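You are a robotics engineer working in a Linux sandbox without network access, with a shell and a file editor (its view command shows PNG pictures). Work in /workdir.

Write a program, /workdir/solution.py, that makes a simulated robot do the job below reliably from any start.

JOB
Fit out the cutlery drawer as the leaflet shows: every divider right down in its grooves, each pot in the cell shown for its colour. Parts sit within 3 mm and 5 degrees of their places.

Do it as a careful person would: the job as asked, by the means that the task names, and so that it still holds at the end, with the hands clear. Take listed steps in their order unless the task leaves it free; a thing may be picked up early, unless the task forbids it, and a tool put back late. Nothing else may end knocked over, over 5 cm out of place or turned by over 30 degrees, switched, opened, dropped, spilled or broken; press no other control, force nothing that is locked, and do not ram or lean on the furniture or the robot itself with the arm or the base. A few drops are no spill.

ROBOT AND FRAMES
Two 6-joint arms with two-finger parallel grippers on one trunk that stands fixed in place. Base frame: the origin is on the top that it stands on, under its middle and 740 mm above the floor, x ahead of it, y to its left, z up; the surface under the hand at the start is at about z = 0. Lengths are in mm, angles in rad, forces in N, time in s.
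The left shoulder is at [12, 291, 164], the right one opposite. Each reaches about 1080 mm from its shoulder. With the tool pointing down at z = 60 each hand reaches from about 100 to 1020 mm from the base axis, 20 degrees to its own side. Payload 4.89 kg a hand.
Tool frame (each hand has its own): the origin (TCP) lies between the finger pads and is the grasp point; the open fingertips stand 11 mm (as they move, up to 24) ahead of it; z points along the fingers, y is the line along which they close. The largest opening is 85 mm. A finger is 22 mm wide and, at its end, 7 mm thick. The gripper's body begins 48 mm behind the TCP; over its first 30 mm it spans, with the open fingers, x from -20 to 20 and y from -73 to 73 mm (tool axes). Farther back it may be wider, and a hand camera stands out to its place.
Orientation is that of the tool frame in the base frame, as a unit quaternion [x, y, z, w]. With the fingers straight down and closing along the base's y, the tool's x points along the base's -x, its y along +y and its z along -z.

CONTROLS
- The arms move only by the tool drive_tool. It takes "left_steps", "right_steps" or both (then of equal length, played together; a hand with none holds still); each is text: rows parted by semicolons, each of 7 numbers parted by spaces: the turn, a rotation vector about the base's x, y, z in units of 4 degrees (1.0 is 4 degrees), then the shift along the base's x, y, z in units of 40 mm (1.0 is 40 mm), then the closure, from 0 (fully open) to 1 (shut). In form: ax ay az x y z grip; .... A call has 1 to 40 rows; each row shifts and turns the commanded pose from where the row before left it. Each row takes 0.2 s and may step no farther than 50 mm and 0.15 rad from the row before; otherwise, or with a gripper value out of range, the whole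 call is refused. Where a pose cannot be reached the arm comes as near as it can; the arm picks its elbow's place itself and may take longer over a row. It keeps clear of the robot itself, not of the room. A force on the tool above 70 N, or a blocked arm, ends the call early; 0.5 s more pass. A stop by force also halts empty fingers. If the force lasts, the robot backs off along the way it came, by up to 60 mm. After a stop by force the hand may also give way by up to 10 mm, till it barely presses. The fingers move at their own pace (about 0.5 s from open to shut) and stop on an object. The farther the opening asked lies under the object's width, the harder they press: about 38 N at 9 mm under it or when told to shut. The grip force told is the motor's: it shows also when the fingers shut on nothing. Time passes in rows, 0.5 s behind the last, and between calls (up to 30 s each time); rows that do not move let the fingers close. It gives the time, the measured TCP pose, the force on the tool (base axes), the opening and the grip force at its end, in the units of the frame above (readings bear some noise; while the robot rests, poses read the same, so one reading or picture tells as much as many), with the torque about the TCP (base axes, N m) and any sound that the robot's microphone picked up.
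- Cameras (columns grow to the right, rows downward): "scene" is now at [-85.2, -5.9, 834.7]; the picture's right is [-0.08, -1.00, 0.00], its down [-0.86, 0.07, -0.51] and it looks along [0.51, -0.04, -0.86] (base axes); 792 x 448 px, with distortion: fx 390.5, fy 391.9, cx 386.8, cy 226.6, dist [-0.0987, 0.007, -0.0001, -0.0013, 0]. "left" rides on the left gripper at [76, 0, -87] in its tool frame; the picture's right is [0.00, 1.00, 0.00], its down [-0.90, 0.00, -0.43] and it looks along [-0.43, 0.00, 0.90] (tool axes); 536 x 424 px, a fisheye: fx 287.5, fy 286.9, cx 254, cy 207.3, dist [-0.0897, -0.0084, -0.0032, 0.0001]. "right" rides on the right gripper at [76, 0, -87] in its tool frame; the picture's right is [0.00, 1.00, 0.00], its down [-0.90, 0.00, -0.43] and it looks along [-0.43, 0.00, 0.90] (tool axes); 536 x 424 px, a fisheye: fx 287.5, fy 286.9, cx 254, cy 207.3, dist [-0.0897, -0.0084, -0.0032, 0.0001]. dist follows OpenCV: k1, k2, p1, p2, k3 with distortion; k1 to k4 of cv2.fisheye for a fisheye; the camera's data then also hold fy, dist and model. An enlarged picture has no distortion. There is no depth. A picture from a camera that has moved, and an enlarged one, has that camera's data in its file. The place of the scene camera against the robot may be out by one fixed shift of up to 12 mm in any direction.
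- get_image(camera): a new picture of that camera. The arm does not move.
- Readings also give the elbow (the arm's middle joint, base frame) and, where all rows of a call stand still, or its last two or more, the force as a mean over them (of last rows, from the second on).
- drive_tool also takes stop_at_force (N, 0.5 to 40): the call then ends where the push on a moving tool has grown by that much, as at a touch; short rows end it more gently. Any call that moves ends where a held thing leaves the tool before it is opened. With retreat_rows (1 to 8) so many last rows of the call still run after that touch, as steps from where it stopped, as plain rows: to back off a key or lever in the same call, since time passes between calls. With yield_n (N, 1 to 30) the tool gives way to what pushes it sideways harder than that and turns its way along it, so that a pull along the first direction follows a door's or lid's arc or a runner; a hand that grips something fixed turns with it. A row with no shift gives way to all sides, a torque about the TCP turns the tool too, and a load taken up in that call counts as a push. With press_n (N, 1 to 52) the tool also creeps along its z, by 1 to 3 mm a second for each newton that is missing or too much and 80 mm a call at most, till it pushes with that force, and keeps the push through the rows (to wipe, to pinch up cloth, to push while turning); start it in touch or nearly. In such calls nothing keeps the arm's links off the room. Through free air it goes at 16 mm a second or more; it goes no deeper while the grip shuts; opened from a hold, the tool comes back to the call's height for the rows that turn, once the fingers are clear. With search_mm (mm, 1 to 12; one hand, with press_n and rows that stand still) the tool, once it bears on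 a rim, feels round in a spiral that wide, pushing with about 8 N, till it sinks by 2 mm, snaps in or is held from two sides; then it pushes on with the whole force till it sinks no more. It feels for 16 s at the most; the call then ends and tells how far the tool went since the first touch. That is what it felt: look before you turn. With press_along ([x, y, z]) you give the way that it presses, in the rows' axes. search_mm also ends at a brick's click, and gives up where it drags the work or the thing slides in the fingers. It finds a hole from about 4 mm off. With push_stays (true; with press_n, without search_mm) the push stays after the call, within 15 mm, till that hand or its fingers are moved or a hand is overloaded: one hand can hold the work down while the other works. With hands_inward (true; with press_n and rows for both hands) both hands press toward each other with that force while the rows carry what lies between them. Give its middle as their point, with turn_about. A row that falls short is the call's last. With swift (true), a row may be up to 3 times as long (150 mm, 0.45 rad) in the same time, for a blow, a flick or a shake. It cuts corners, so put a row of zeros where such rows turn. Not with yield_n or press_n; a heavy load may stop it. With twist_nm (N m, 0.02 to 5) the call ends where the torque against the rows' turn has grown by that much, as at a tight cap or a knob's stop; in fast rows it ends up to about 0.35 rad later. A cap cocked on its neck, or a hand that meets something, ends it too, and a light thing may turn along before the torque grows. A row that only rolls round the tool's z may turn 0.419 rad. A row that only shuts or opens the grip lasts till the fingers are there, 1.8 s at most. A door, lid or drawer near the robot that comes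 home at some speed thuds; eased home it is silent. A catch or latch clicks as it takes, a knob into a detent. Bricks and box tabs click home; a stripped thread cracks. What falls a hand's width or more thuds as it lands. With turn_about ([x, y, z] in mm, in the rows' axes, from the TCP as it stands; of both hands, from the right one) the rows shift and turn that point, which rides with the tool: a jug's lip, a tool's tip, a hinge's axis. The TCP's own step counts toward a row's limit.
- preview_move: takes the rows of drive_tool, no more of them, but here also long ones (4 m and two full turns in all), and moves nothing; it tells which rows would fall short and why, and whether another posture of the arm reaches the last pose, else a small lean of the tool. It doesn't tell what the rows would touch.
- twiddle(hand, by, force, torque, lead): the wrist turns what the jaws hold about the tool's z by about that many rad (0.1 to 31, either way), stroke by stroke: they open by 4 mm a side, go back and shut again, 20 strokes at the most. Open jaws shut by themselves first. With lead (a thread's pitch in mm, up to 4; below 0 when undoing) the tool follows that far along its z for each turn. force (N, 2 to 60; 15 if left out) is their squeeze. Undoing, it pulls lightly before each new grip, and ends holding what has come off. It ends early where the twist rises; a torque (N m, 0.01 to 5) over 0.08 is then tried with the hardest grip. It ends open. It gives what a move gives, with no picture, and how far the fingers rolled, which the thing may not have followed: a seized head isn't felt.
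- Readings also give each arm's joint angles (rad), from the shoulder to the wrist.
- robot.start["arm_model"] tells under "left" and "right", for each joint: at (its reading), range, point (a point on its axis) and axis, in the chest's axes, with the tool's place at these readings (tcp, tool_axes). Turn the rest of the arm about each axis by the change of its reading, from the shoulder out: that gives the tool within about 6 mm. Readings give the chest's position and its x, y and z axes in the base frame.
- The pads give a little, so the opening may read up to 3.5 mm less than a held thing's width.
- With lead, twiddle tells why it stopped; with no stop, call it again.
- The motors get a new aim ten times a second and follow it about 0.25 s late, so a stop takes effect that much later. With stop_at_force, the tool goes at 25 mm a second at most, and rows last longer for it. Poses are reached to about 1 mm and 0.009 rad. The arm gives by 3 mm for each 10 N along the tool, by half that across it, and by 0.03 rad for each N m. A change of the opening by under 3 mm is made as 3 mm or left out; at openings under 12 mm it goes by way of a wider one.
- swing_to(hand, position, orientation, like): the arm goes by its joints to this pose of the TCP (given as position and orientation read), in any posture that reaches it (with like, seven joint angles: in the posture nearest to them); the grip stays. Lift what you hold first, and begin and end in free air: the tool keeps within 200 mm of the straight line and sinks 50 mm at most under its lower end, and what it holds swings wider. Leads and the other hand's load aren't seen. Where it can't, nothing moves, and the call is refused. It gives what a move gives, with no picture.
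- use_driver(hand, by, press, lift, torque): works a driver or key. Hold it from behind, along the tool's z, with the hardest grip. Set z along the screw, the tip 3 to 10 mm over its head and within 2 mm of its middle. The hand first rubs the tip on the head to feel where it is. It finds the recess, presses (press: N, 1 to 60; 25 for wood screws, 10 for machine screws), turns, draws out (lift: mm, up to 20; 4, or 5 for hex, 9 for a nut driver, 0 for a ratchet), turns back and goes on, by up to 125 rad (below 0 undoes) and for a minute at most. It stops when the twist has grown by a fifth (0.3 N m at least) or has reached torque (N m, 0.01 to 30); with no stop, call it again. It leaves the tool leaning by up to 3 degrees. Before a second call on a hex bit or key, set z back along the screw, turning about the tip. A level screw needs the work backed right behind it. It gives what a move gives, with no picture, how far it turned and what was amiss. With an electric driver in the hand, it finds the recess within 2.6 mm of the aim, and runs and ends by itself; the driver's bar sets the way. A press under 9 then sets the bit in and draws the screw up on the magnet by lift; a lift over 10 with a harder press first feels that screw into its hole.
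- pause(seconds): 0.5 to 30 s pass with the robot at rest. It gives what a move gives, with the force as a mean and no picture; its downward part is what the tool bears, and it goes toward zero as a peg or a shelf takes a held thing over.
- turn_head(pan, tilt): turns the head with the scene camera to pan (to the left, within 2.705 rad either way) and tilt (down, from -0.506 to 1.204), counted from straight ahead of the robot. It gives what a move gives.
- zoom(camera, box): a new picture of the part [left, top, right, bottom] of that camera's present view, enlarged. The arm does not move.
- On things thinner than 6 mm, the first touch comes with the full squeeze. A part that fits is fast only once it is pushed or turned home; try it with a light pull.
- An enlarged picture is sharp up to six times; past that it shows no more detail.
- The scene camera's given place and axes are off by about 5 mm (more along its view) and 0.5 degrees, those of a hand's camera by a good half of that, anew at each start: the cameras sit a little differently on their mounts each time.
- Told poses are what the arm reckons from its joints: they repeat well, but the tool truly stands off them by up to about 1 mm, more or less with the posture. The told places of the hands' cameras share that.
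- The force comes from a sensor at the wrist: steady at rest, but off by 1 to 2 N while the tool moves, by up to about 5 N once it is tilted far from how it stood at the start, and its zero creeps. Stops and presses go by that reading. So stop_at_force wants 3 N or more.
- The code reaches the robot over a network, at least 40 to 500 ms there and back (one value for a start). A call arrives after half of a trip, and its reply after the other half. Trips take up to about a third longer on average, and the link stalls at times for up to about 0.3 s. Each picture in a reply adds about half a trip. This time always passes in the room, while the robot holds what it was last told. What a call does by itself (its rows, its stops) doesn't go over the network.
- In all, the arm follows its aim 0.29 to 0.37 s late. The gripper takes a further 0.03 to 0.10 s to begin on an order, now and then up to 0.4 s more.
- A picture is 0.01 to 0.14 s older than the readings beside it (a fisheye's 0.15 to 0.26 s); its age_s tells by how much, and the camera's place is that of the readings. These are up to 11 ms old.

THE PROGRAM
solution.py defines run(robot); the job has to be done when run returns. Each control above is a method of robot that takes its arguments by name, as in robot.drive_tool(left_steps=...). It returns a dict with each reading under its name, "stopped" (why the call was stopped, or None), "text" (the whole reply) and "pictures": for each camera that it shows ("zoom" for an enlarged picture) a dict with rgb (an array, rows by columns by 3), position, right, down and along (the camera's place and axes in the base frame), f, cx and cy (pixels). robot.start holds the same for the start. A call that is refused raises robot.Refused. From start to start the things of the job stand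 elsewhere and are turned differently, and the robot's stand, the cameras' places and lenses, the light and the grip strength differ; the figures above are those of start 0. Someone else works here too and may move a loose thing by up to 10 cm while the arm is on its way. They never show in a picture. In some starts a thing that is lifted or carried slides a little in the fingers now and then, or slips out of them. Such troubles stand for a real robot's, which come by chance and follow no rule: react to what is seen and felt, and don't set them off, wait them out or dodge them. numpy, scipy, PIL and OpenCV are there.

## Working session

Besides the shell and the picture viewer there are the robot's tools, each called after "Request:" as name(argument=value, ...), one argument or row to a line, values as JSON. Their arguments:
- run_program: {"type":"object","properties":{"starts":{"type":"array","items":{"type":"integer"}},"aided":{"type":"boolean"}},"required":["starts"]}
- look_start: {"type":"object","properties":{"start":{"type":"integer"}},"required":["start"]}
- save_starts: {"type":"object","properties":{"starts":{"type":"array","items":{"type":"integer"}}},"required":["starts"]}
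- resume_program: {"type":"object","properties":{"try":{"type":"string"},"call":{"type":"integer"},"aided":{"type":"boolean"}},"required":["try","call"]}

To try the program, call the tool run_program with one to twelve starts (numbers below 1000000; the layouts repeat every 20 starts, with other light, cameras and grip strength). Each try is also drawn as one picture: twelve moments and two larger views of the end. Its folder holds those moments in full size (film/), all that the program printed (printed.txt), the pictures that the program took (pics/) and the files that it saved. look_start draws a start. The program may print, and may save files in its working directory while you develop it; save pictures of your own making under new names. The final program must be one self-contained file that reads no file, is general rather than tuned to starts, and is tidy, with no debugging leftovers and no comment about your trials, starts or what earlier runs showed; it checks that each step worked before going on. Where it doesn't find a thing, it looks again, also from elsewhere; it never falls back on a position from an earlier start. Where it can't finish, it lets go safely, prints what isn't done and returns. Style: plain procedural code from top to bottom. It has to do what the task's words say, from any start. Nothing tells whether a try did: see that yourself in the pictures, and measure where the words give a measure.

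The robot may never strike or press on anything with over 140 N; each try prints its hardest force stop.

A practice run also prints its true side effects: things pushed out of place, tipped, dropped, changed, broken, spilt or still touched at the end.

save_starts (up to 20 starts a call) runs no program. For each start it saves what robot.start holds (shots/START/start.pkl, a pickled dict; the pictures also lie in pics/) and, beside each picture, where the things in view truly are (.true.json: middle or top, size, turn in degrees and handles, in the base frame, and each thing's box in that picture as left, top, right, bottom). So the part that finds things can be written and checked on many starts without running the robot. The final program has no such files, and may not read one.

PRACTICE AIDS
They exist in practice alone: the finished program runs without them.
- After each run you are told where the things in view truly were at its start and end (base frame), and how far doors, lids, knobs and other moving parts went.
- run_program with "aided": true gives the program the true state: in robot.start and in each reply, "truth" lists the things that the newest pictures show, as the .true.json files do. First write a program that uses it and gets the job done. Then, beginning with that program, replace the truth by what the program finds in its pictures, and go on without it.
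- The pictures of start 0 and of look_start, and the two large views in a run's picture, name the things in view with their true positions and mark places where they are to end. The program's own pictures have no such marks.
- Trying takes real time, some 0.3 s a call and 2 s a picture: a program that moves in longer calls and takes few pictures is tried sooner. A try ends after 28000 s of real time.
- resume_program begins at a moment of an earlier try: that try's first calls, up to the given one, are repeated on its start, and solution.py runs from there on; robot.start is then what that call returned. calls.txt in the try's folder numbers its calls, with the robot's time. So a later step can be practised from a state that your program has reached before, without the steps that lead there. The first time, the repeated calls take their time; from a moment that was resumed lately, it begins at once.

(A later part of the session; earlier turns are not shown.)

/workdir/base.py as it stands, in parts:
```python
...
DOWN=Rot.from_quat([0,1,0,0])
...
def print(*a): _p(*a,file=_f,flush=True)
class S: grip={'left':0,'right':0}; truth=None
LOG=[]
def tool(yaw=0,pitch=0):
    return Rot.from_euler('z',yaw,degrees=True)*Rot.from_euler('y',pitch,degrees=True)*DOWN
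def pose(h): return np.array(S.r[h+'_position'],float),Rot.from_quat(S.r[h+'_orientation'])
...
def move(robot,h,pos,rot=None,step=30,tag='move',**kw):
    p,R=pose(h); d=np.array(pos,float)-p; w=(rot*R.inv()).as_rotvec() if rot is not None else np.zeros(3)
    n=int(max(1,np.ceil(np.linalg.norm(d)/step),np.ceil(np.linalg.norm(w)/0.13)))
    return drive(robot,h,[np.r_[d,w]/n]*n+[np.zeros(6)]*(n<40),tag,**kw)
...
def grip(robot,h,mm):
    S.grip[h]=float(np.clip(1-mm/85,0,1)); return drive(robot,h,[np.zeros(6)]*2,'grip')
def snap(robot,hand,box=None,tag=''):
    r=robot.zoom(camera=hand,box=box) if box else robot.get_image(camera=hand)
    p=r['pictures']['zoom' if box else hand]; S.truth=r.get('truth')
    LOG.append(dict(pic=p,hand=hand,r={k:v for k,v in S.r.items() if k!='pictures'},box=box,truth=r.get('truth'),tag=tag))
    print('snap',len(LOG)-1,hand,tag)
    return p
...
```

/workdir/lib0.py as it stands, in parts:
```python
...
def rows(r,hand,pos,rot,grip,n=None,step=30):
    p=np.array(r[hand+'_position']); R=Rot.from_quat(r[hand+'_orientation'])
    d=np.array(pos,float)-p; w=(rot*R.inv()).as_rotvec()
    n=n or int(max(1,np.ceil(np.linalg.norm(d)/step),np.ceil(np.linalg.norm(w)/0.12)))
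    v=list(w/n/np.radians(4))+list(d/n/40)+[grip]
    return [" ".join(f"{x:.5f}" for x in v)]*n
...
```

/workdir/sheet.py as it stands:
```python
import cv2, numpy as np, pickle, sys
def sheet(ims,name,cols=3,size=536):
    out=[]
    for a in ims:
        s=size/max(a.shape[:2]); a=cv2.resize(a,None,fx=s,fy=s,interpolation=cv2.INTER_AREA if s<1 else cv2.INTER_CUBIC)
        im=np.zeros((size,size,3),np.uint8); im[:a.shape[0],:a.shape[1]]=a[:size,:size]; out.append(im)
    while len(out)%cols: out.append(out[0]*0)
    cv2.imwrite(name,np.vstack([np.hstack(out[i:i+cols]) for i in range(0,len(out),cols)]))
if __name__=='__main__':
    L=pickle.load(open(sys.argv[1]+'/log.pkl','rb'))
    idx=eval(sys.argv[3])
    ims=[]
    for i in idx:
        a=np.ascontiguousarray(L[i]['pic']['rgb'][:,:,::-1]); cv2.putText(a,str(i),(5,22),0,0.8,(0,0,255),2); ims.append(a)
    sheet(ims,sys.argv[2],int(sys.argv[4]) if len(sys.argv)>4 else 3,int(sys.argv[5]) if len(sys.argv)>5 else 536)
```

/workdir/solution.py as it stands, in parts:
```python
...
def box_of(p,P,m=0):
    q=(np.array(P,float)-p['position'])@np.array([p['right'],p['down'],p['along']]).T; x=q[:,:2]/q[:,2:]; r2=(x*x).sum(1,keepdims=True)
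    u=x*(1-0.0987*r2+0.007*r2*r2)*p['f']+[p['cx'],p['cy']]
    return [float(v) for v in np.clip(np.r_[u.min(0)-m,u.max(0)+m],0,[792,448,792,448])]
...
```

Request:
run_program(
  starts=[10,11,12,13,14,15,16,17,18,19],
  aided=true,
)

```text
start 10: the program ran to its end; ended at 92 s after 44 calls; force stops 0; side effects: none; picture: runs/012_start10/film.png
truly, at the start (base frame, mm): lengthwise divider middle [370.0, 155.0, 37.0], turned -90.0 degrees; lengthwise divider middle [370.0, 200.0, 37.0], turned -90.0 degrees; lengthwise divider middle [370.0, 245.0, 37.0], turned -90.0 degrees; cross divider middle [370.0, 290.0, 37.0], turned 0.0 degrees; short divider middle [260.0, -315.0, 37.0], turned -90.0 degrees; short divider middle [305.0, -315.0, 37.0], turned -90.0 degrees; short divider middle [350.0, -315.0, 37.0], turned -90.0 degrees; green pot middle [417.0, -329.0, 39.0], turned -174.0 degrees; white pot middle [495.0, -315.0, 39.0], turned -90.0 degrees; green pot middle [520.0, -491.0, 34.0], turned -62.0 degrees; white pot middle [418.0, -503.0, 33.0], turned -50.0 degrees; cutlery drawer leaflet middle [671.0, -64.0, 133.0], turned -88.0 degrees; drawer box middle [366.0, -65.0, 52.0], turned -90.0 degrees; drawer parts board middle [370.0, -65.0, 13.0], turned -90.0 degrees; orange t-shirt middle [672.0, -483.0, 44.0], its own corners (two of the hem, then the upper outer ends) [[680.0, -577.0, 3.0], [654.0, -473.0, 2.0], [801.0, -564.0, 12.0], [613.0, -552.0, 1.0]], the middle of its top edge [704.0, -373.0, 5.0], 12% lying open
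truly, at the end (base frame, mm): lengthwise divider middle [370.0, 155.0, 37.0], turned -90.0 degrees; lengthwise divider middle [370.0, 200.0, 37.0], turned -90.0 degrees; lengthwise divider middle [370.0, 245.0, 37.0], turned -90.0 degrees; cross divider middle [370.0, 290.0, 37.0], turned 0.0 degrees; short divider middle [260.0, -315.0, 37.0], turned -90.0 degrees; short divider middle [305.0, -315.0, 37.0], turned -90.0 degrees; short divider middle [350.0, -315.0, 37.0], turned -90.0 degrees; green pot middle [417.0, -329.0, 39.0], turned -174.0 degrees; white pot middle [495.0, -315.0, 39.0], turned -90.0 degrees; green pot middle [520.0, -491.0, 34.0], turned -62.0 degrees; white pot middle [418.0, -503.0, 33.0], turned -50.0 degrees; drawer box middle [366.0, -65.0, 52.0], turned -90.0 degrees; drawer parts board middle [370.0, -65.0, 13.0], turned -90.0 degrees

start 11: the program ran to its end; ended at 79 s after 44 calls; force stops 0; side effects: none; picture: runs/012_start11/film.png
truly, at the start (base frame, mm): lengthwise divider middle [370.0, 305.0, 37.0], turned -90.0 degrees; lengthwise divider middle [370.0, 350.0, 37.0], turned -90.0 degrees; lengthwise divider middle [370.0, 395.0, 37.0], turned -90.0 degrees; cross divider middle [370.0, 440.0, 37.0], turned 0.0 degrees; short divider middle [260.0, -165.0, 37.0], turned -90.0 degrees; short divider middle [305.0, -165.0, 37.0], turned -90.0 degrees; short divider middle [350.0, -165.0, 37.0], turned -90.0 degrees; green pot middle [410.0, -165.0, 39.0], turned -90.0 degrees; white pot middle [496.0, -205.0, 39.0], turned -144.0 degrees; green pot middle [517.0, -305.0, 39.0], turned -21.0 degrees; white pot middle [410.0, -345.0, 34.0], turned 109.0 degrees; cutlery drawer leaflet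 middle [675.0, 134.0, 133.0], turned -86.0 degrees; orange t-shirt middle [672.0, -334.0, 44.0], its own corners (two of the hem, then the upper outer ends) [[680.0, -427.0, 3.0], [654.0, -323.0, 2.0], [801.0, -414.0, 12.0], [613.0, -402.0, 1.0]], the middle of its top edge [704.0, -223.0, 5.0], 12% lying open; drawer box middle [366.0, 85.0, 52.0], turned -90.0 degrees; drawer parts board middle [370.0, 85.0, 13.0], turned -90.0 degrees
truly, at the end (base frame, mm): lengthwise divider middle [370.0, 305.0, 37.0], turned -90.0 degrees; lengthwise divider middle [370.0, 350.0, 37.0], turned -90.0 degrees; lengthwise divider middle [370.0, 395.0, 37.0], turned -90.0 degrees; cross divider middle [370.0, 440.0, 37.0], turned 0.0 degrees; short divider middle [260.0, -165.0, 37.0], turned -90.0 degrees; short divider middle [305.0, -165.0, 37.0], turned -90.0 degrees; short divider middle [350.0, -165.0, 37.0], turned -90.0 degrees; green pot middle [410.0, -165.0, 39.0], turned -90.0 degrees; white pot middle [496.0, -205.0, 39.0], turned -144.0 degrees; green pot middle [517.0, -305.0, 39.0], turned -21.0 degrees; white pot middle [410.0, -345.0, 34.0], turned 109.0 degrees; drawer box middle [366.0, 85.0, 52.0], turned -90.0 degrees; drawer parts board middle [370.0, 85.0, 13.0], turned -90.0 degrees

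start 12: the program ran to its end; ended at 80 s after 44 calls; force stops 0; side effects: none; picture: runs/012_start12/film.png
truly, at the start (base frame, mm): lengthwise divider middle [370.0, 255.0, 37.0], turned -90.0 degrees; lengthwise divider middle [370.0, 300.0, 37.0], turned -90.0 degrees; lengthwise divider middle [370.0, 345.0, 37.0], turned -90.0 degrees; cross divider middle [370.0, 390.0, 37.0], turned 0.0 degrees; short divider middle [260.0, -215.0, 37.0], turned -90.0 degrees; short divider middle [305.0, -215.0, 37.0], turned -90.0 degrees; short divider middle [350.0, -215.0, 37.0], turned -90.0 degrees; green pot middle [410.0, -215.0, 39.0], turned -90.0 degrees; white pot middle [493.0, -274.0, 39.0], turned 145.0 degrees; green pot middle [493.0, -410.0, 27.0], turned 129.0 degrees; white pot middle [410.0, -315.0, 39.0], turned -90.0 degrees; cutlery drawer leaflet middle [650.0, 122.0, 133.0], turned -90.0 degrees; orange t-shirt middle [672.0, -383.0, 44.0], its own corners (two of the hem, then the upper outer ends) [[680.0, -477.0, 3.0], [654.0, -373.0, 2.0], [801.0, -464.0, 12.0], [613.0, -452.0, 1.0]], the middle of its top edge [704.0, -273.0, 5.0], 12% lying open; drawer box middle [366.0, 35.0, 52.0], turned -90.0 degrees; drawer parts board middle [370.0, 35.0, 13.0], turned -90.0 degrees
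truly, at the end (base frame, mm): lengthwise divider middle [370.0, 255.0, 37.0], turned -90.0 degrees; lengthwise divider middle [370.0, 300.0, 37.0], turned -90.0 degrees; lengthwise divider middle [370.0, 345.0, 37.0], turned -90.0 degrees; cross divider middle [370.0, 390.0, 37.0], turned 0.0 degrees; short divider middle [260.0, -215.0, 37.0], turned -90.0 degrees; short divider middle [305.0, -215.0, 37.0], turned -90.0 degrees; short divider middle [350.0, -215.0, 37.0], turned -90.0 degrees; green pot middle [410.0, -215.0, 39.0], turned -90.0 degrees; white pot middle [493.0, -274.0, 39.0], turned 145.0 degrees; green pot middle [493.0, -410.0, 27.0], turned 129.0 degrees; white pot middle [410.0, -315.0, 39.0], turned -90.0 degrees; drawer box middle [366.0, 35.0, 52.0], turned -90.0 degrees; drawer parts board middle [370.0, 35.0, 13.0], turned -90.0 degrees

start 13: the program ran to its end; ended at 85 s after 44 calls; force stops 0; side effects: none; picture: runs/012_start13/film.png
truly, at the start (base frame, mm): lengthwise divider middle [370.0, 305.0, 37.0], turned -90.0 degrees; lengthwise divider middle [370.0, 350.0, 37.0], turned -90.0 degrees; lengthwise divider middle [370.0, 395.0, 37.0], turned -90.0 degrees; cross divider middle [370.0, 440.0, 37.0], turned 0.0 degrees; short divider middle [260.0, -165.0, 37.0], turned -90.0 degrees; short divider middle [305.0, -165.0, 37.0], turned -90.0 degrees; short divider middle [350.0, -165.0, 37.0], turned -90.0 degrees; green pot middle [410.0, -165.0, 39.0], turned -90.0 degrees; white pot middle [495.0, -165.0, 39.0], turned -90.0 degrees; green pot middle [514.0, -361.0, 27.0], turned -23.0 degrees; white pot middle [391.0, -343.0, 27.0], turned -177.0 degrees; cutlery drawer leaflet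 middle [664.0, 57.0, 133.0], turned -95.0 degrees; drawer box middle [366.0, 85.0, 52.0], turned -90.0 degrees; orange t-shirt middle [672.0, -334.0, 44.0], its own corners (two of the hem, then the upper outer ends) [[680.0, -427.0, 3.0], [654.0, -323.0, 2.0], [801.0, -414.0, 12.0], [613.0, -402.0, 1.0]], the middle of its top edge [704.0, -223.0, 5.0], 12% lying open; drawer parts board middle [370.0, 85.0, 13.0], turned -90.0 degrees
truly, at the end (base frame, mm): lengthwise divider middle [370.0, 305.0, 37.0], turned -90.0 degrees; lengthwise divider middle [370.0, 350.0, 37.0], turned -90.0 degrees; lengthwise divider middle [370.0, 395.0, 37.0], turned -90.0 degrees; cross divider middle [370.0, 440.0, 37.0], turned 0.0 degrees; short divider middle [260.0, -165.0, 37.0], turned -90.0 degrees; short divider middle [305.0, -165.0, 37.0], turned -90.0 degrees; short divider middle [350.0, -165.0, 37.0], turned -90.0 degrees; green pot middle [410.0, -165.0, 39.0], turned -90.0 degrees; white pot middle [495.0, -165.0, 39.0], turned -90.0 degrees; green pot middle [514.0, -361.0, 27.0], turned -23.0 degrees; white pot middle [391.0, -343.0, 27.0], turned -177.0 degrees; drawer box middle [366.0, 85.0, 52.0], turned -90.0 degrees; drawer parts board middle [370.0, 85.0, 13.0], turned -90.0 degrees

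start 14: the program ran to its end; ended at 84 s after 44 calls; force stops 0; side effects: none; picture: runs/012_start14/film.png
truly, at the start (base frame, mm): lengthwise divider middle [320.0, 205.0, 37.0], turned -90.0 degrees; lengthwise divider middle [320.0, 250.0, 37.0], turned -90.0 degrees; lengthwise divider middle [320.0, 295.0, 37.0], turned -90.0 degrees; cross divider middle [320.0, 340.0, 37.0], turned 0.0 degrees; short divider middle [210.0, -265.0, 37.0], turned -90.0 degrees; short divider middle [255.0, -265.0, 37.0], turned -90.0 degrees; short divider middle [300.0, -265.0, 37.0], turned -90.0 degrees; green pot middle [366.0, -290.0, 39.0], turned -170.0 degrees; white pot middle [445.0, -265.0, 39.0], turned -90.0 degrees; green pot middle [445.0, -365.0, 39.0], turned -90.0 degrees; white pot middle [412.0, -446.0, 27.0], turned -176.0 degrees; cutlery drawer leaflet middle [640.0, 58.0, 133.0], turned -94.0 degrees; orange t-shirt middle [622.0, -434.0, 44.0], its own corners (two of the hem, then the upper outer ends) [[630.0, -527.0, 3.0], [604.0, -423.0, 2.0], [751.0, -514.0, 12.0], [563.0, -502.0, 1.0]], the middle of its top edge [654.0, -323.0, 5.0], 12% lying open; drawer box middle [316.0, -15.0, 52.0], turned -90.0 degrees; drawer parts board middle [320.0, -15.0, 13.0], turned -90.0 degrees
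truly, at the end (base frame, mm): lengthwise divider middle [320.0, 205.0, 37.0], turned -90.0 degrees; lengthwise divider middle [320.0, 250.0, 37.0], turned -90.0 degrees; lengthwise divider middle [320.0, 295.0, 37.0], turned -90.0 degrees; cross divider middle [320.0, 340.0, 37.0], turned 0.0 degrees; short divider middle [210.0, -265.0, 37.0], turned -90.0 degrees; short divider middle [255.0, -265.0, 37.0], turned -90.0 degrees; short divider middle [300.0, -265.0, 37.0], turned -90.0 degrees; green pot middle [366.0, -290.0, 39.0], turned -170.0 degrees; white pot middle [445.0, -265.0, 39.0], turned -90.0 degrees; green pot middle [445.0, -365.0, 39.0], turned -90.0 degrees; white pot middle [412.0, -446.0, 27.0], turned -176.0 degrees; drawer box middle [316.0, -15.0, 52.0], turned -90.0 degrees; drawer parts board middle [320.0, -15.0, 13.0], turned -90.0 degrees

start 15: the program ran to its end; ended at 97 s after 44 calls; force stops 0; side effects: none; picture: runs/012_start15/film.png
truly, at the start (base frame, mm): lengthwise divider middle [320.0, 155.0, 37.0], turned -90.0 degrees; lengthwise divider middle [320.0, 200.0, 37.0], turned -90.0 degrees; lengthwise divider middle [320.0, 245.0, 37.0], turned -90.0 degrees; cross divider middle [320.0, 290.0, 37.0], turned 0.0 degrees; short divider middle [210.0, -315.0, 37.0], turned -90.0 degrees; short divider middle [255.0, -315.0, 37.0], turned -90.0 degrees; short divider middle [300.0, -315.0, 37.0], turned -90.0 degrees; green pot middle [360.0, -315.0, 39.0], turned -90.0 degrees; white pot middle [445.0, -315.0, 39.0], turned -90.0 degrees; green pot middle [445.0, -415.0, 39.0], turned -90.0 degrees; white pot middle [360.0, -485.0, 35.0], turned -115.0 degrees; orange t-shirt middle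 [622.0, -483.0, 44.0], its own corners (two of the hem, then the upper outer ends) [[630.0, -577.0, 3.0], [604.0, -473.0, 2.0], [751.0, -564.0, 12.0], [563.0, -552.0, 1.0]], the middle of its top edge [654.0, -373.0, 5.0], 12% lying open; drawer box middle [316.0, -65.0, 52.0], turned -90.0 degrees; drawer parts board middle [320.0, -65.0, 13.0], turned -90.0 degrees; cutlery drawer leaflet middle [609.0, -131.0, 133.0], turned -94.0 degrees
truly, at the end (base frame, mm): lengthwise divider middle [320.0, 155.0, 37.0], turned -90.0 degrees; lengthwise divider middle [320.0, 200.0, 37.0], turned -90.0 degrees; lengthwise divider middle [320.0, 245.0, 37.0], turned -90.0 degrees; cross divider middle [320.0, 290.0, 37.0], turned 0.0 degrees; short divider middle [210.0, -315.0, 37.0], turned -90.0 degrees; short divider middle [255.0, -315.0, 37.0], turned -90.0 degrees; short divider middle [300.0, -315.0, 37.0], turned -90.0 degrees; green pot middle [360.0, -315.0, 39.0], turned -90.0 degrees; white pot middle [445.0, -315.0, 39.0], turned -90.0 degrees; green pot middle [445.0, -415.0, 39.0], turned -90.0 degrees; white pot middle [360.0, -485.0, 35.0], turned -115.0 degrees; drawer box middle [316.0, -65.0, 52.0], turned -90.0 degrees; drawer parts board middle [320.0, -65.0, 13.0], turned -90.0 degrees

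start 16: the program ran to its end; ended at 84 s after 44 calls; force stops 0; side effects: none; picture: runs/012_start16/film.png
truly, at the start (base frame, mm): lengthwise divider middle [370.0, 155.0, 37.0], turned -90.0 degrees; lengthwise divider middle [370.0, 200.0, 37.0], turned -90.0 degrees; lengthwise divider middle [370.0, 245.0, 37.0], turned -90.0 degrees; cross divider middle [370.0, 290.0, 37.0], turned 0.0 degrees; short divider middle [260.0, -315.0, 37.0], turned -90.0 degrees; short divider middle [305.0, -315.0, 37.0], turned -90.0 degrees; short divider middle [350.0, -315.0, 37.0], turned -90.0 degrees; green pot middle [410.0, -315.0, 39.0], turned -90.0 degrees; white pot middle [492.0, -346.0, 39.0], turned 159.0 degrees; green pot middle [533.0, -498.0, 33.0], turned -97.0 degrees; white pot middle [409.0, -463.0, 39.0], turned 116.0 degrees; cutlery drawer leaflet middle [697.0, -89.0, 133.0], turned -90.0 degrees; drawer box middle [366.0, -65.0, 52.0], turned -90.0 degrees; drawer parts board middle [370.0, -65.0, 13.0], turned -90.0 degrees
truly, at the end (base frame, mm): lengthwise divider middle [370.0, 155.0, 37.0], turned -90.0 degrees; lengthwise divider middle [370.0, 200.0, 37.0], turned -90.0 degrees; lengthwise divider middle [370.0, 245.0, 37.0], turned -90.0 degrees; cross divider middle [370.0, 290.0, 37.0], turned 0.0 degrees; short divider middle [260.0, -315.0, 37.0], turned -90.0 degrees; short divider middle [305.0, -315.0, 37.0], turned -90.0 degrees; short divider middle [350.0, -315.0, 37.0], turned -90.0 degrees; green pot middle [410.0, -315.0, 39.0], turned -90.0 degrees; white pot middle [492.0, -346.0, 39.0], turned 159.0 degrees; green pot middle [533.0, -498.0, 33.0], turned -97.0 degrees; white pot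 middle [409.0, -463.0, 39.0], turned 116.0 degrees; drawer box middle [366.0, -65.0, 52.0], turned -90.0 degrees; drawer parts board middle [370.0, -65.0, 13.0], turned -90.0 degrees

start 17: the program ran to its end; ended at 80 s after 44 calls; force stops 0; side effects: none; picture: runs/012_start17/film.png
truly, at the start (base frame, mm): lengthwise divider middle [370.0, 255.0, 37.0], turned -90.0 degrees; lengthwise divider middle [370.0, 300.0, 37.0], turned -90.0 degrees; lengthwise divider middle [370.0, 345.0, 37.0], turned -90.0 degrees; cross divider middle [370.0, 390.0, 37.0], turned 0.0 degrees; short divider middle [260.0, -215.0, 37.0], turned -90.0 degrees; short divider middle [305.0, -215.0, 37.0], turned -90.0 degrees; short divider middle [350.0, -215.0, 37.0], turned -90.0 degrees; green pot middle [410.0, -215.0, 39.0], turned -90.0 degrees; white pot middle [529.0, -216.0, 39.0], turned 147.0 degrees; green pot middle [517.0, -339.0, 39.0], turned -161.0 degrees; white pot middle [409.0, -391.0, 34.0], turned -69.0 degrees; orange t-shirt middle [672.0, -383.0, 44.0], its own corners (two of the hem, then the upper outer ends) [[680.0, -477.0, 3.0], [654.0, -373.0, 2.0], [801.0, -464.0, 12.0], [613.0, -452.0, 1.0]], the middle of its top edge [704.0, -273.0, 5.0], 12% lying open; cutlery drawer leaflet middle [698.0, 101.0, 133.0], turned -91.0 degrees; drawer box middle [366.0, 35.0, 52.0], turned -90.0 degrees; drawer parts board middle [370.0, 35.0, 13.0], turned -90.0 degrees
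truly, at the end (base frame, mm): lengthwise divider middle [370.0, 255.0, 37.0], turned -90.0 degrees; lengthwise divider middle [370.0, 300.0, 37.0], turned -90.0 degrees; lengthwise divider middle [370.0, 345.0, 37.0], turned -90.0 degrees; cross divider middle [370.0, 390.0, 37.0], turned 0.0 degrees; short divider middle [260.0, -215.0, 37.0], turned -90.0 degrees; short divider middle [305.0, -215.0, 37.0], turned -90.0 degrees; short divider middle [350.0, -215.0, 37.0], turned -90.0 degrees; green pot middle [410.0, -215.0, 39.0], turned -90.0 degrees; white pot middle [529.0, -216.0, 39.0], turned 147.0 degrees; green pot middle [517.0, -339.0, 39.0], turned -161.0 degrees; white pot middle [409.0, -391.0, 34.0], turned -69.0 degrees; drawer box middle [366.0, 35.0, 52.0], turned -90.0 degrees; drawer parts board middle [370.0, 35.0, 13.0], turned -90.0 degrees

start 18: the program ran to its end; ended at 81 s after 44 calls; force stops 0; side effects: none; picture: runs/012_start18/film.png
truly, at the start (base frame, mm): lengthwise divider middle [320.0, 155.0, 37.0], turned -90.0 degrees; lengthwise divider middle [320.0, 200.0, 37.0], turned -90.0 degrees; lengthwise divider middle [320.0, 245.0, 37.0], turned -90.0 degrees; cross divider middle [320.0, 290.0, 37.0], turned 0.0 degrees; short divider middle [210.0, -315.0, 37.0], turned -90.0 degrees; short divider middle [255.0, -315.0, 37.0], turned -90.0 degrees; short divider middle [300.0, -315.0, 37.0], turned -90.0 degrees; green pot middle [360.0, -315.0, 39.0], turned -90.0 degrees; white pot middle [445.0, -315.0, 39.0], turned -90.0 degrees; green pot middle [445.0, -415.0, 39.0], turned -90.0 degrees; white pot middle [413.0, -514.0, 27.0], turned -82.0 degrees; cutlery drawer leaflet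 middle [595.0, -52.0, 133.0], turned -90.0 degrees; orange t-shirt middle [622.0, -483.0, 44.0], its own corners (two of the hem, then the upper outer ends) [[630.0, -577.0, 3.0], [604.0, -473.0, 2.0], [751.0, -564.0, 12.0], [563.0, -552.0, 1.0]], the middle of its top edge [654.0, -373.0, 5.0], 12% lying open; drawer box middle [316.0, -65.0, 52.0], turned -90.0 degrees; drawer parts board middle [320.0, -65.0, 13.0], turned -90.0 degrees
truly, at the end (base frame, mm): lengthwise divider middle [320.0, 155.0, 37.0], turned -90.0 degrees; lengthwise divider middle [320.0, 200.0, 37.0], turned -90.0 degrees; lengthwise divider middle [320.0, 245.0, 37.0], turned -90.0 degrees; cross divider middle [320.0, 290.0, 37.0], turned 0.0 degrees; short divider middle [210.0, -315.0, 37.0], turned -90.0 degrees; short divider middle [255.0, -315.0, 37.0], turned -90.0 degrees; short divider middle [300.0, -315.0, 37.0], turned -90.0 degrees; green pot middle [360.0, -315.0, 39.0], turned -90.0 degrees; white pot middle [445.0, -315.0, 39.0], turned -90.0 degrees; green pot middle [445.0, -415.0, 39.0], turned -90.0 degrees; white pot middle [413.0, -514.0, 27.0], turned -82.0 degrees; drawer box middle [316.0, -65.0, 52.0], turned -90.0 degrees; drawer parts board middle [320.0, -65.0, 13.0], turned -90.0 degrees

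start 19: the program ran to its end; ended at 76 s after 44 calls; force stops 0; side effects: none; picture: runs/012_start19/film.png
truly, at the start (base frame, mm): lengthwise divider middle [320.0, 255.0, 37.0], turned -90.0 degrees; lengthwise divider middle [320.0, 300.0, 37.0], turned -90.0 degrees; lengthwise divider middle [320.0, 345.0, 37.0], turned -90.0 degrees; cross divider middle [320.0, 390.0, 37.0], turned 0.0 degrees; short divider middle [210.0, -215.0, 37.0], turned -90.0 degrees; short divider middle [255.0, -215.0, 37.0], turned -90.0 degrees; short divider middle [300.0, -215.0, 37.0], turned -90.0 degrees; green pot middle [360.0, -215.0, 39.0], turned -90.0 degrees; white pot middle [477.0, -221.0, 39.0], turned 2.0 degrees; green pot middle [467.0, -402.0, 27.0], turned -79.0 degrees; white pot middle [345.0, -308.0, 39.0], turned -104.0 degrees; orange t-shirt middle [622.0, -383.0, 44.0], its own corners (two of the hem, then the upper outer ends) [[630.0, -477.0, 3.0], [604.0, -373.0, 2.0], [751.0, -464.0, 12.0], [563.0, -452.0, 1.0]], the middle of its top edge [654.0, -273.0, 5.0], 12% lying open; cutlery drawer leaflet middle [626.0, 126.0, 133.0], turned -83.0 degrees; drawer box middle [316.0, 35.0, 52.0], turned -90.0 degrees; drawer parts board middle [320.0, 35.0, 13.0], turned -90.0 degrees
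truly, at the end (base frame, mm): lengthwise divider middle [320.0, 255.0, 37.0], turned -90.0 degrees; lengthwise divider middle [320.0, 300.0, 37.0], turned -90.0 degrees; lengthwise divider middle [320.0, 345.0, 37.0], turned -90.0 degrees; cross divider middle [320.0, 390.0, 37.0], turned 0.0 degrees; short divider middle [210.0, -215.0, 37.0], turned -90.0 degrees; short divider middle [255.0, -215.0, 37.0], turned -90.0 degrees; short divider middle [300.0, -215.0, 37.0], turned -90.0 degrees; green pot middle [360.0, -215.0, 39.0], turned -90.0 degrees; white pot middle [477.0, -221.0, 39.0], turned 2.0 degrees; green pot middle [467.0, -402.0, 27.0], turned -79.0 degrees; white pot middle [345.0, -308.0, 39.0], turned -104.0 degrees; drawer box middle [316.0, 35.0, 52.0], turned -90.0 degrees; drawer parts board middle [320.0, 35.0, 13.0], turned -90.0 degrees
```

```bash
cd /workdir && python3 sheet.py runs/011_start0 v/a.png "[3,4,5,6,7,8,9,10,11,15,16,17]" 4 480; grep -h aboveshort -A2 runs/01[12]_start*/out.txt | grep move | awk '{print $4,$5,$6}' | tr '\n' ' '; grep -h -i "short\|reach" runs/01[12]_start*/out.txt | grep -v snap | head
```

```text
[259.9, -264.5, 110.3] [259.8, -265.2, 259.9] [260.1, -265.0, 110.3] [259.7, -265.0, 260.0] [260.4, -164.4, 110.1] [259.7, -165.1, 260.2] [209.7, -265.0, 110.2] [210.4, -264.9, 260.1] [259.9, -165.5, 110.2] [259.6, -164.9, 259.7] [259.8, -215.2, 110.2] [259.8, -215.4, 259.9] [259.2, -364.8, 110.5] [260.0, -364.8, 259.9] [210.5, -264.3, 110.5] [209.0, -265.1, 259.8] [259.6, -265.1, 110.1] [260.1, -265.0, 260.1] [259.7, -214.9, 109.6] [260.5, -214.9, 260.7] [259.2, -314.5, 110.6] [260.5, -315.4, 259.5] [259.6, -165.3, 109.9] [260.2, -165.2, 259.6] [259.8, -215.2, 109.9] [259.4, -215.2, 259.7] [259.6, -164.9, 110.0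] [260.3, -165.3, 259.7] [210.1, -264.6, 109.9] [209.9, -265.6, 260.2] [224.5, -323.4, 156.0] [210.2, -314.8, 260.2] [260.1, -314.5, 110.4] [259.5, -315.1, 259.5] [260.1, -214.9, 110.1] [258.9, -215.1, 259.7] [225.0, -322.8, 157.4] [209.1, -315.0, 259.2] [210.1, -214.8, 110.6] [210.0, -215.0, 259.8] 
```

View /workdir/v/a.png

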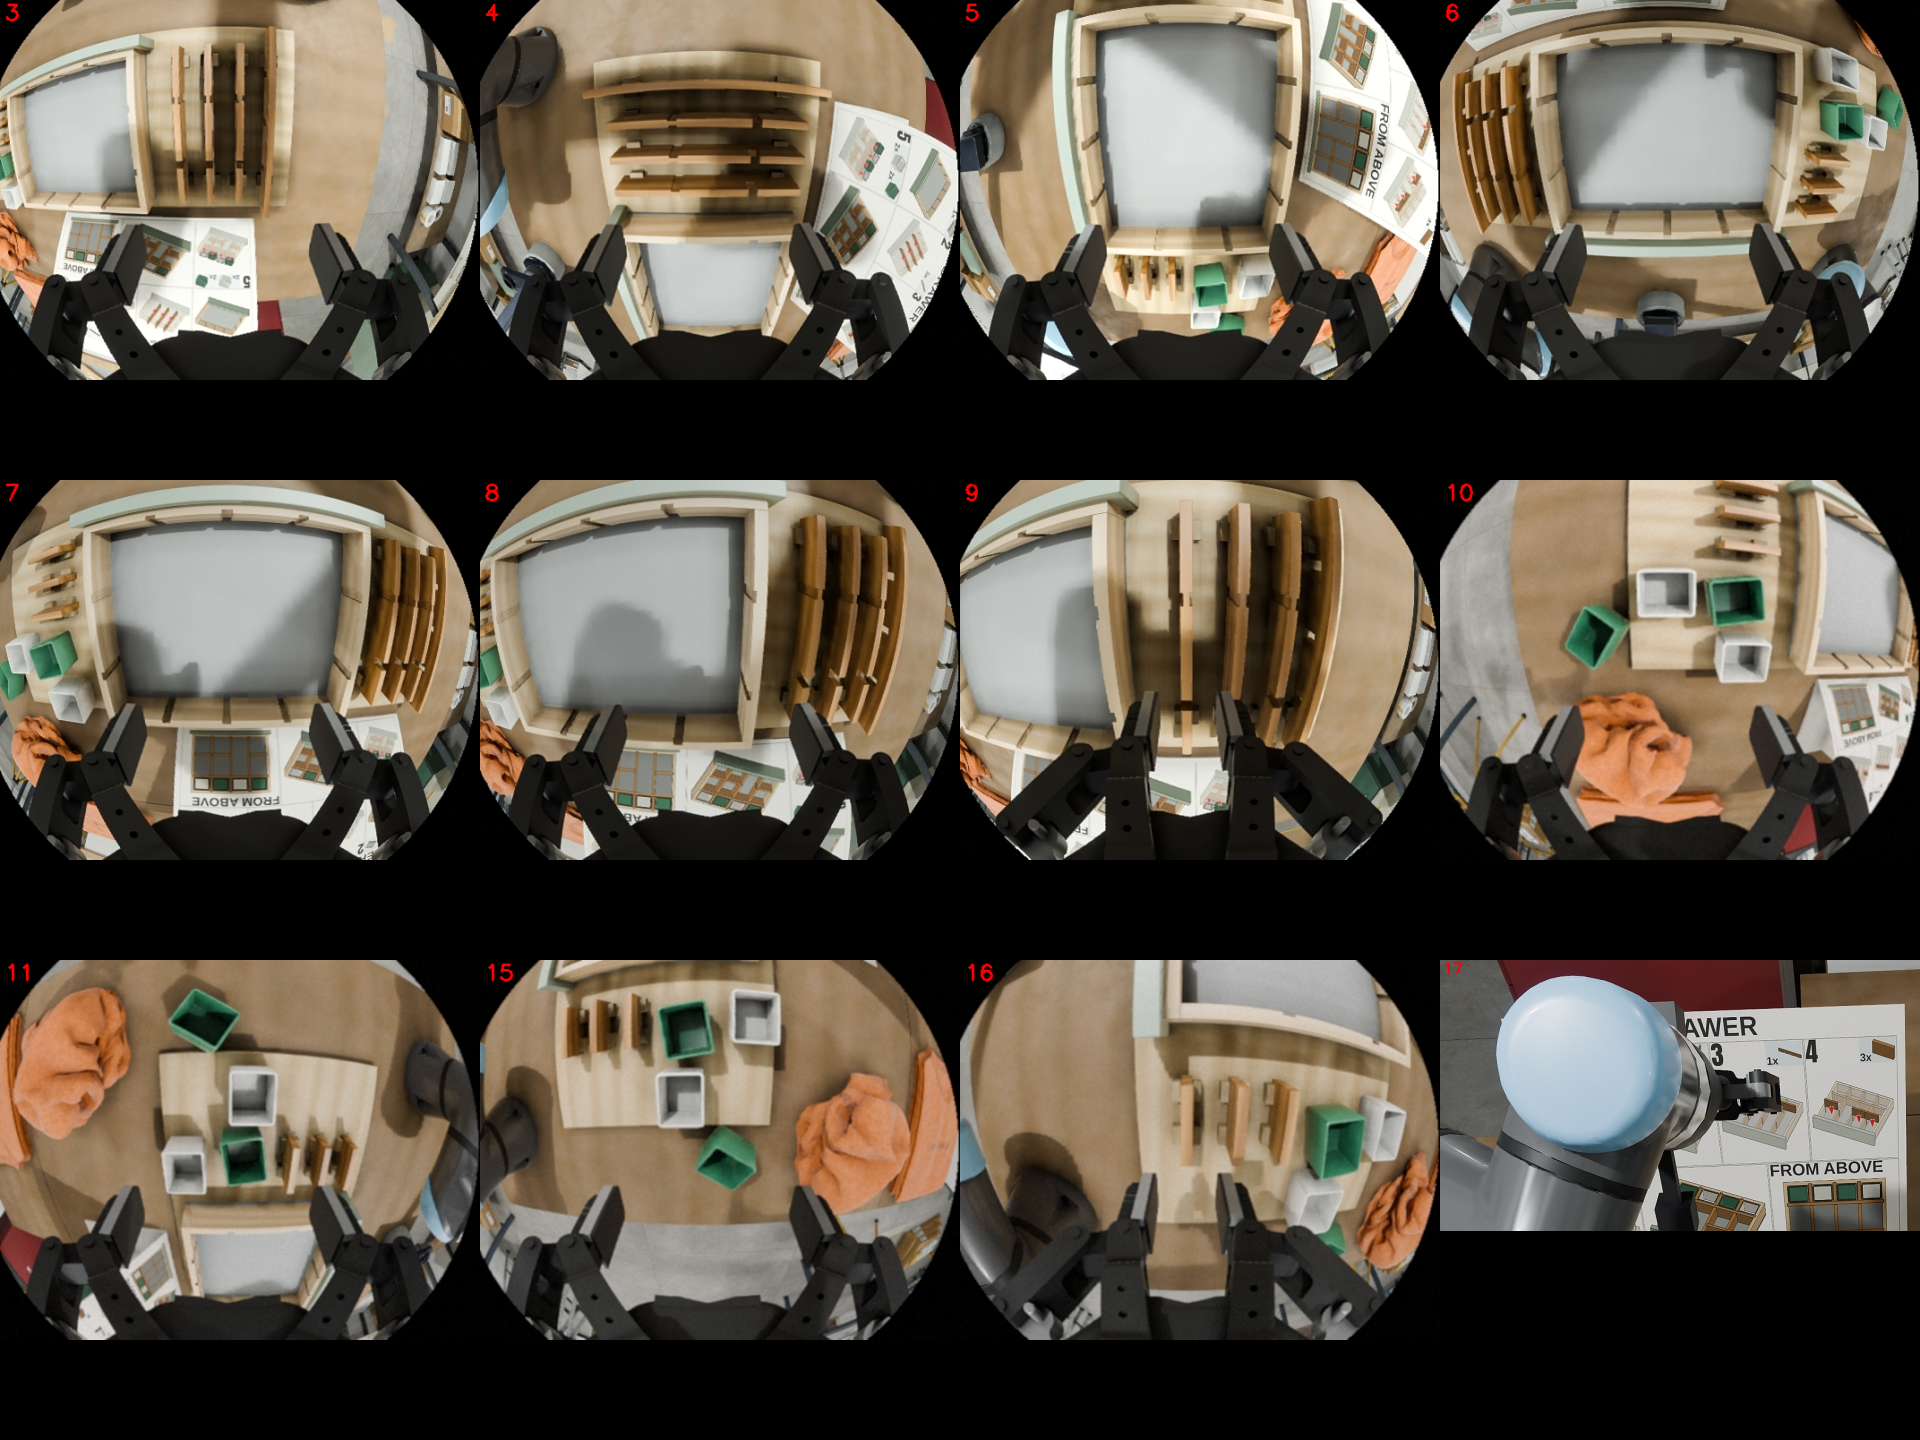

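```bash
cd /workdir && tail -7 runs/012_start15/out.txt | cut -c1-420; python3 -c "
import pickle,cv2,numpy as np
from sheet import sheet
ims=[]
for s in range(20):
    d='runs/%s_start%d'%('011' if s<10 else '012',s)
    L=pickle.load(open(d+'/log.pkl','rb'))
    a=np.ascontiguousarray(L[2]['pic']['rgb'][150:447,330:720,::-1]); cv2.putText(a,str(s),(5,22),0,0.8,(0,0,255),2); ims.append(a)
cv2.imwrite('v/a.png',np.vstack([np.hstack(ims[i:i+5]) for i in range(0,20,5)]))
"
```

```text
move       r 85.9 [390.0, -415.1, 260.5] [  0.25  -0.13 -89.84] F [-0.3, 0.5, 0.5] [-0.07, -0.02, 0.01] w 85.3 0.0  
snap 15 right potsC
move       r 89.4 [232.8, -327.9, 180.8] [ -0.13   0.13 -89.92] F [0.2, 0.2, 0.0] [-0.02, 0.02, 0.03] w 85.3 0.0  
grip       r 91.3 [232.8, -327.9, 180.8] [ -0.13   0.13 -90.32] F [0.5, -0.2, 0.5] [0.04, 0.07, 0.01] w 29.9 0.0  
snap 16 right aboveshort
move       r 94.4 [224.5, -323.4, 156.0] [ -0.13   0.13 -90.32] F [-0.5, -0.5, 0.3] [0.07, -0.08, 0.03] w 29.9 0.1  
move       r 96.5 [210.2, -314.8, 260.2] [  0.    -0.13 -89.84] F [-0.1, -0.5, -0.6] [0.06, -0.02, -0.01] w 29.9 0.0  
```

View /workdir/v/a.png

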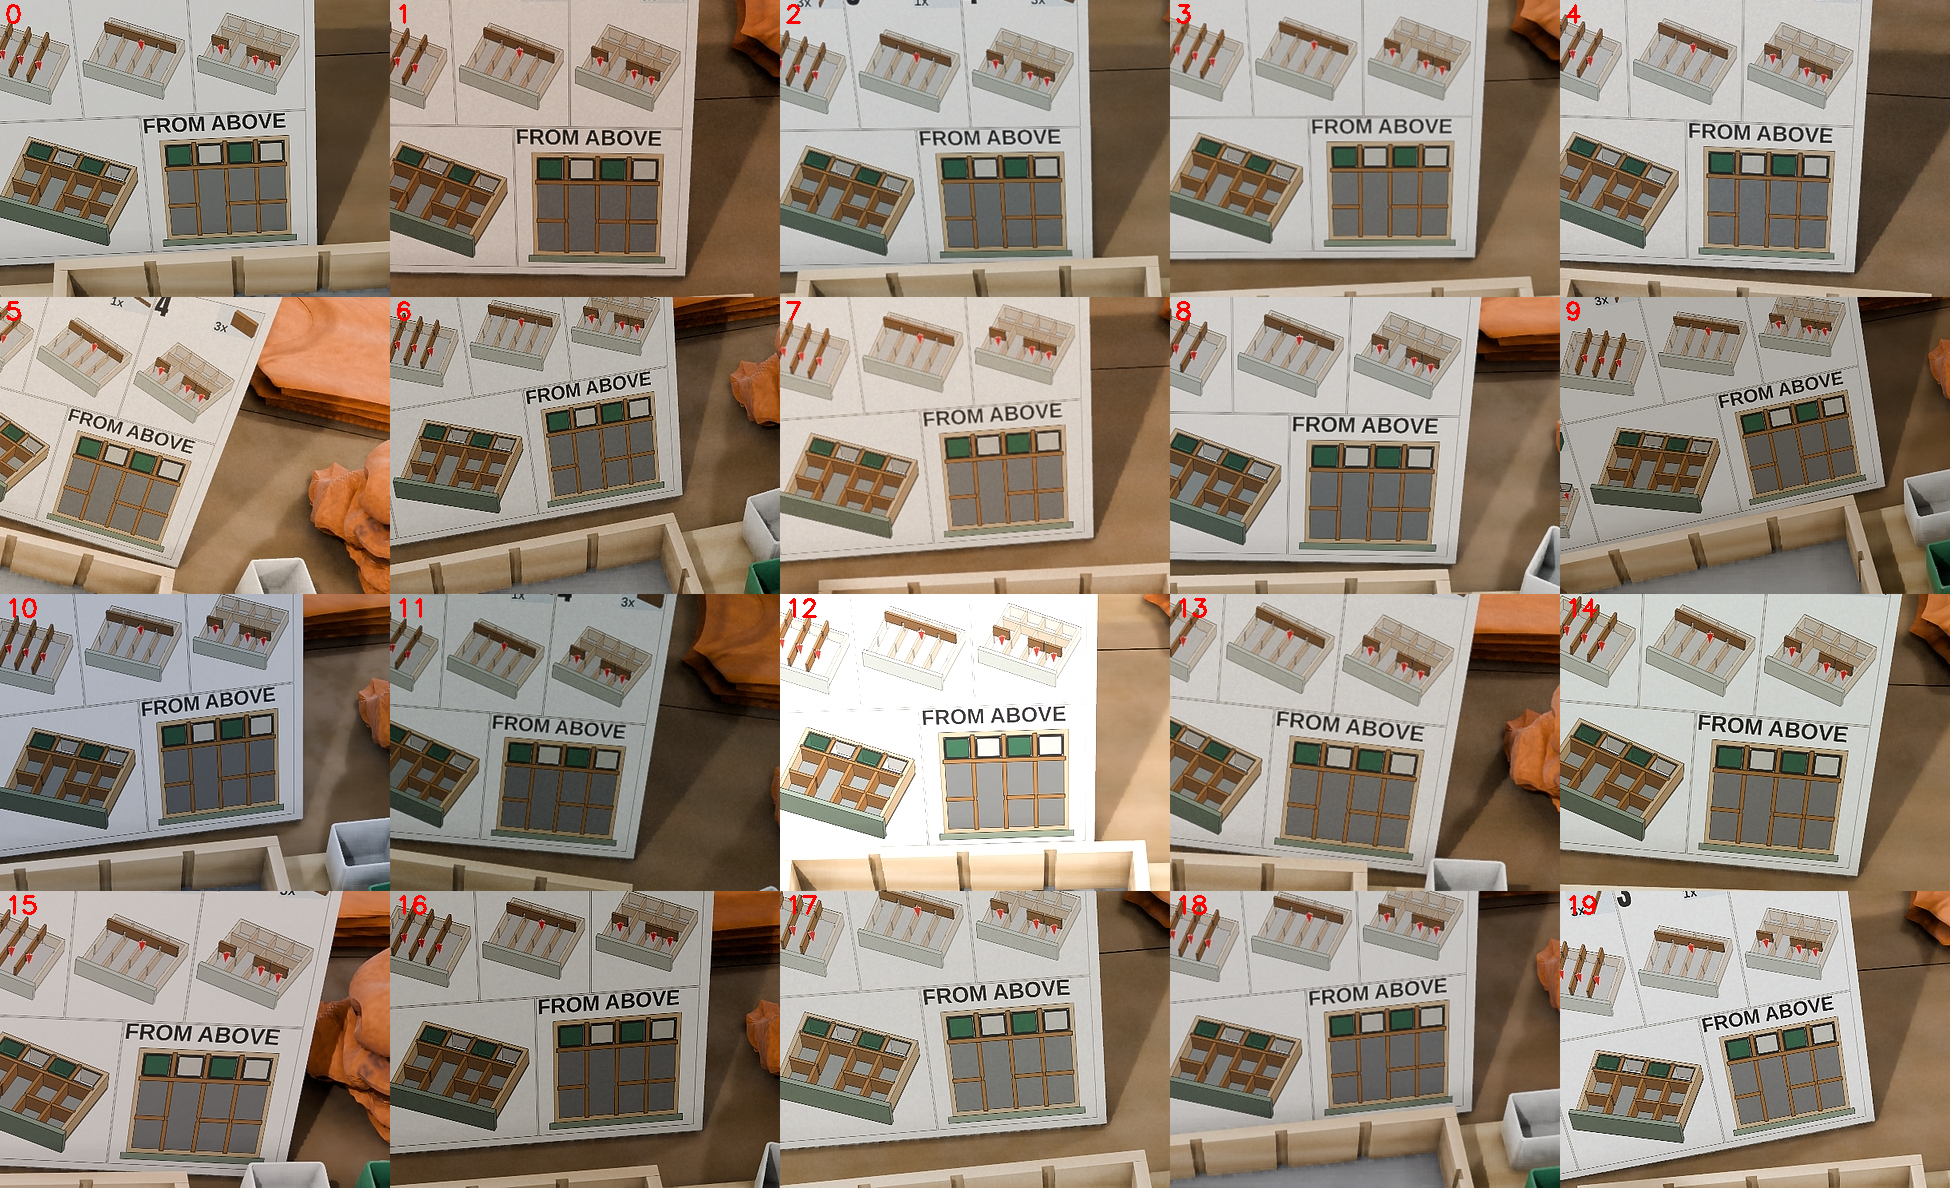

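```bash
cd /workdir && cp solution.py collect.py && cat base.py > solution.py && sed -n '/^def box_of/,/^def run/p' collect.py | head -n -1 >> solution.py && cat >> solution.py <<'EOF'
def prev(robot,h,wps):
    p,R=pose(h); rows=[]
    for q,Q in wps:
        rows.append(" ".join(f"{x:.4f}" for x in list((Q*R.inv()).as_rotvec()/np.radians(4))+list((np.array(q)-p)/40)+[0.6])); p,R=np.array(q,float),Q
    r=robot.preview_move(**{h+'_steps':";".join(rows)})
    print('PREV',h,wps[-1][0],np.round((R*DOWN.inv()).as_rotvec(degrees=True)),{k:v for k,v in r.items() if k not in('text','pictures')},repr(r['text']))
def run(robot):
    S.r=robot.start
    try:
        for h,s in (('left',1),('right',-1)):
            move(robot,h,[*pose(h)[0][:2],370]); move(robot,h,[560,650*s,370],tool(0))
        p=snap(robot,'scene',tag='scene')
        for yaw in (-90,90):
            prev(robot,'right',[([400,-350,300],tool(yaw)),([210,-315,170],tool(yaw)),([210,-315,55],tool(yaw))])
            prev(robot,'right',[([400,-350,300],tool(yaw)),([210,-315,55],tool(yaw))])
            prev(robot,'left',[([400,0,300],tool(yaw)),([210,-315,170],tool(yaw)),([210,-315,55],tool(yaw))])
        h='right'; move(robot,h,[400,-350,300],tool(90)); r=move(robot,h,[210,-315,170],tool(90)); print(r['text']); r=move(robot,h,[210,-315,100],tool(90),stop_at_force=6); snap(robot,'scene'); snap(robot,h)
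        move(robot,h,[400,-350,300],tool(90)); move(robot,h,[560,-650,370],tool(0))
        h='left'; move(robot,h,[500,100,370],tool(0)); move(robot,h,[400,0,300],tool(0,55))
        for w in (85,62,30,10):
            grip(robot,h,w); snap(robot,'scene',box_of(p,[pose(h)[0]-pose(h)[1].apply([0,0,50])],55),tag='gripper')
        move(robot,h,[400,0,300],tool(0,55)*Rot.from_euler('z',90,degrees=True))
        snap(robot,'scene',box_of(p,[pose(h)[0]-pose(h)[1].apply([0,0,70])],70),tag='gripper')
    finally:
        pickle.dump(LOG,open('log.pkl','wb'))
EOF
```

```text
(no output)
```

Request:
run_program(
  starts=[15],
)

```text
start 15: the program ran to its end; ended at 54 s after 30 calls; force stops 0; side effects: none; picture: runs/013_start15/film.png
truly, at the start (base frame, mm): lengthwise divider middle [320.0, 155.0, 37.0], turned -90.0 degrees; lengthwise divider middle [320.0, 200.0, 37.0], turned -90.0 degrees; lengthwise divider middle [320.0, 245.0, 37.0], turned -90.0 degrees; cross divider middle [320.0, 290.0, 37.0], turned 0.0 degrees; short divider middle [210.0, -315.0, 37.0], turned -90.0 degrees; short divider middle [255.0, -315.0, 37.0], turned -90.0 degrees; short divider middle [300.0, -315.0, 37.0], turned -90.0 degrees; green pot middle [360.0, -315.0, 39.0], turned -90.0 degrees; white pot middle [445.0, -315.0, 39.0], turned -90.0 degrees; green pot middle [445.0, -415.0, 39.0], turned -90.0 degrees; white pot middle [360.0, -485.0, 35.0], turned -115.0 degrees; orange t-shirt middle [622.0, -483.0, 44.0], its own corners (two of the hem, then the upper outer ends) [[630.0, -577.0, 3.0], [604.0, -473.0, 2.0], [751.0, -564.0, 12.0], [563.0, -552.0, 1.0]], the middle of its top edge [654.0, -373.0, 5.0], 12% lying open; drawer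 box middle [316.0, -65.0, 52.0], turned -90.0 degrees; drawer parts board middle [320.0, -65.0, 13.0], turned -90.0 degrees; cutlery drawer leaflet middle [609.0, -131.0, 133.0], turned -94.0 degrees
truly, at the end (base frame, mm): lengthwise divider middle [320.0, 155.0, 37.0], turned -90.0 degrees; lengthwise divider middle [320.0, 200.0, 37.0], turned -90.0 degrees; lengthwise divider middle [320.0, 245.0, 37.0], turned -90.0 degrees; cross divider middle [320.0, 290.0, 37.0], turned 0.0 degrees; short divider middle [210.0, -315.0, 37.0], turned -90.0 degrees; short divider middle [255.0, -315.0, 37.0], turned -90.0 degrees; short divider middle [300.0, -315.0, 37.0], turned -90.0 degrees; green pot middle [360.0, -315.0, 39.0], turned -90.0 degrees; white pot middle [445.0, -315.0, 39.0], turned -90.0 degrees; green pot middle [445.0, -415.0, 39.0], turned -90.0 degrees; white pot middle [360.0, -485.0, 35.0], turned -115.0 degrees; drawer box middle [316.0, -65.0, 52.0], turned -90.0 degrees; drawer parts board middle [320.0, -65.0, 13.0], turned -90.0 degrees; cutlery drawer leaflet middle [609.0, -131.0, 133.0], turned -94.0 degrees; orange t-shirt middle [622.0, -483.0, 44.0], its own corners (two of the hem, then the upper outer ends) [[630.0, -577.0, 3.0], [604.0, -473.0, 2.0], [751.0, -564.0, 12.0], [563.0, -552.0, 1.0]], the middle of its top edge [654.0, -373.0, 5.0], 12% lying open
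```

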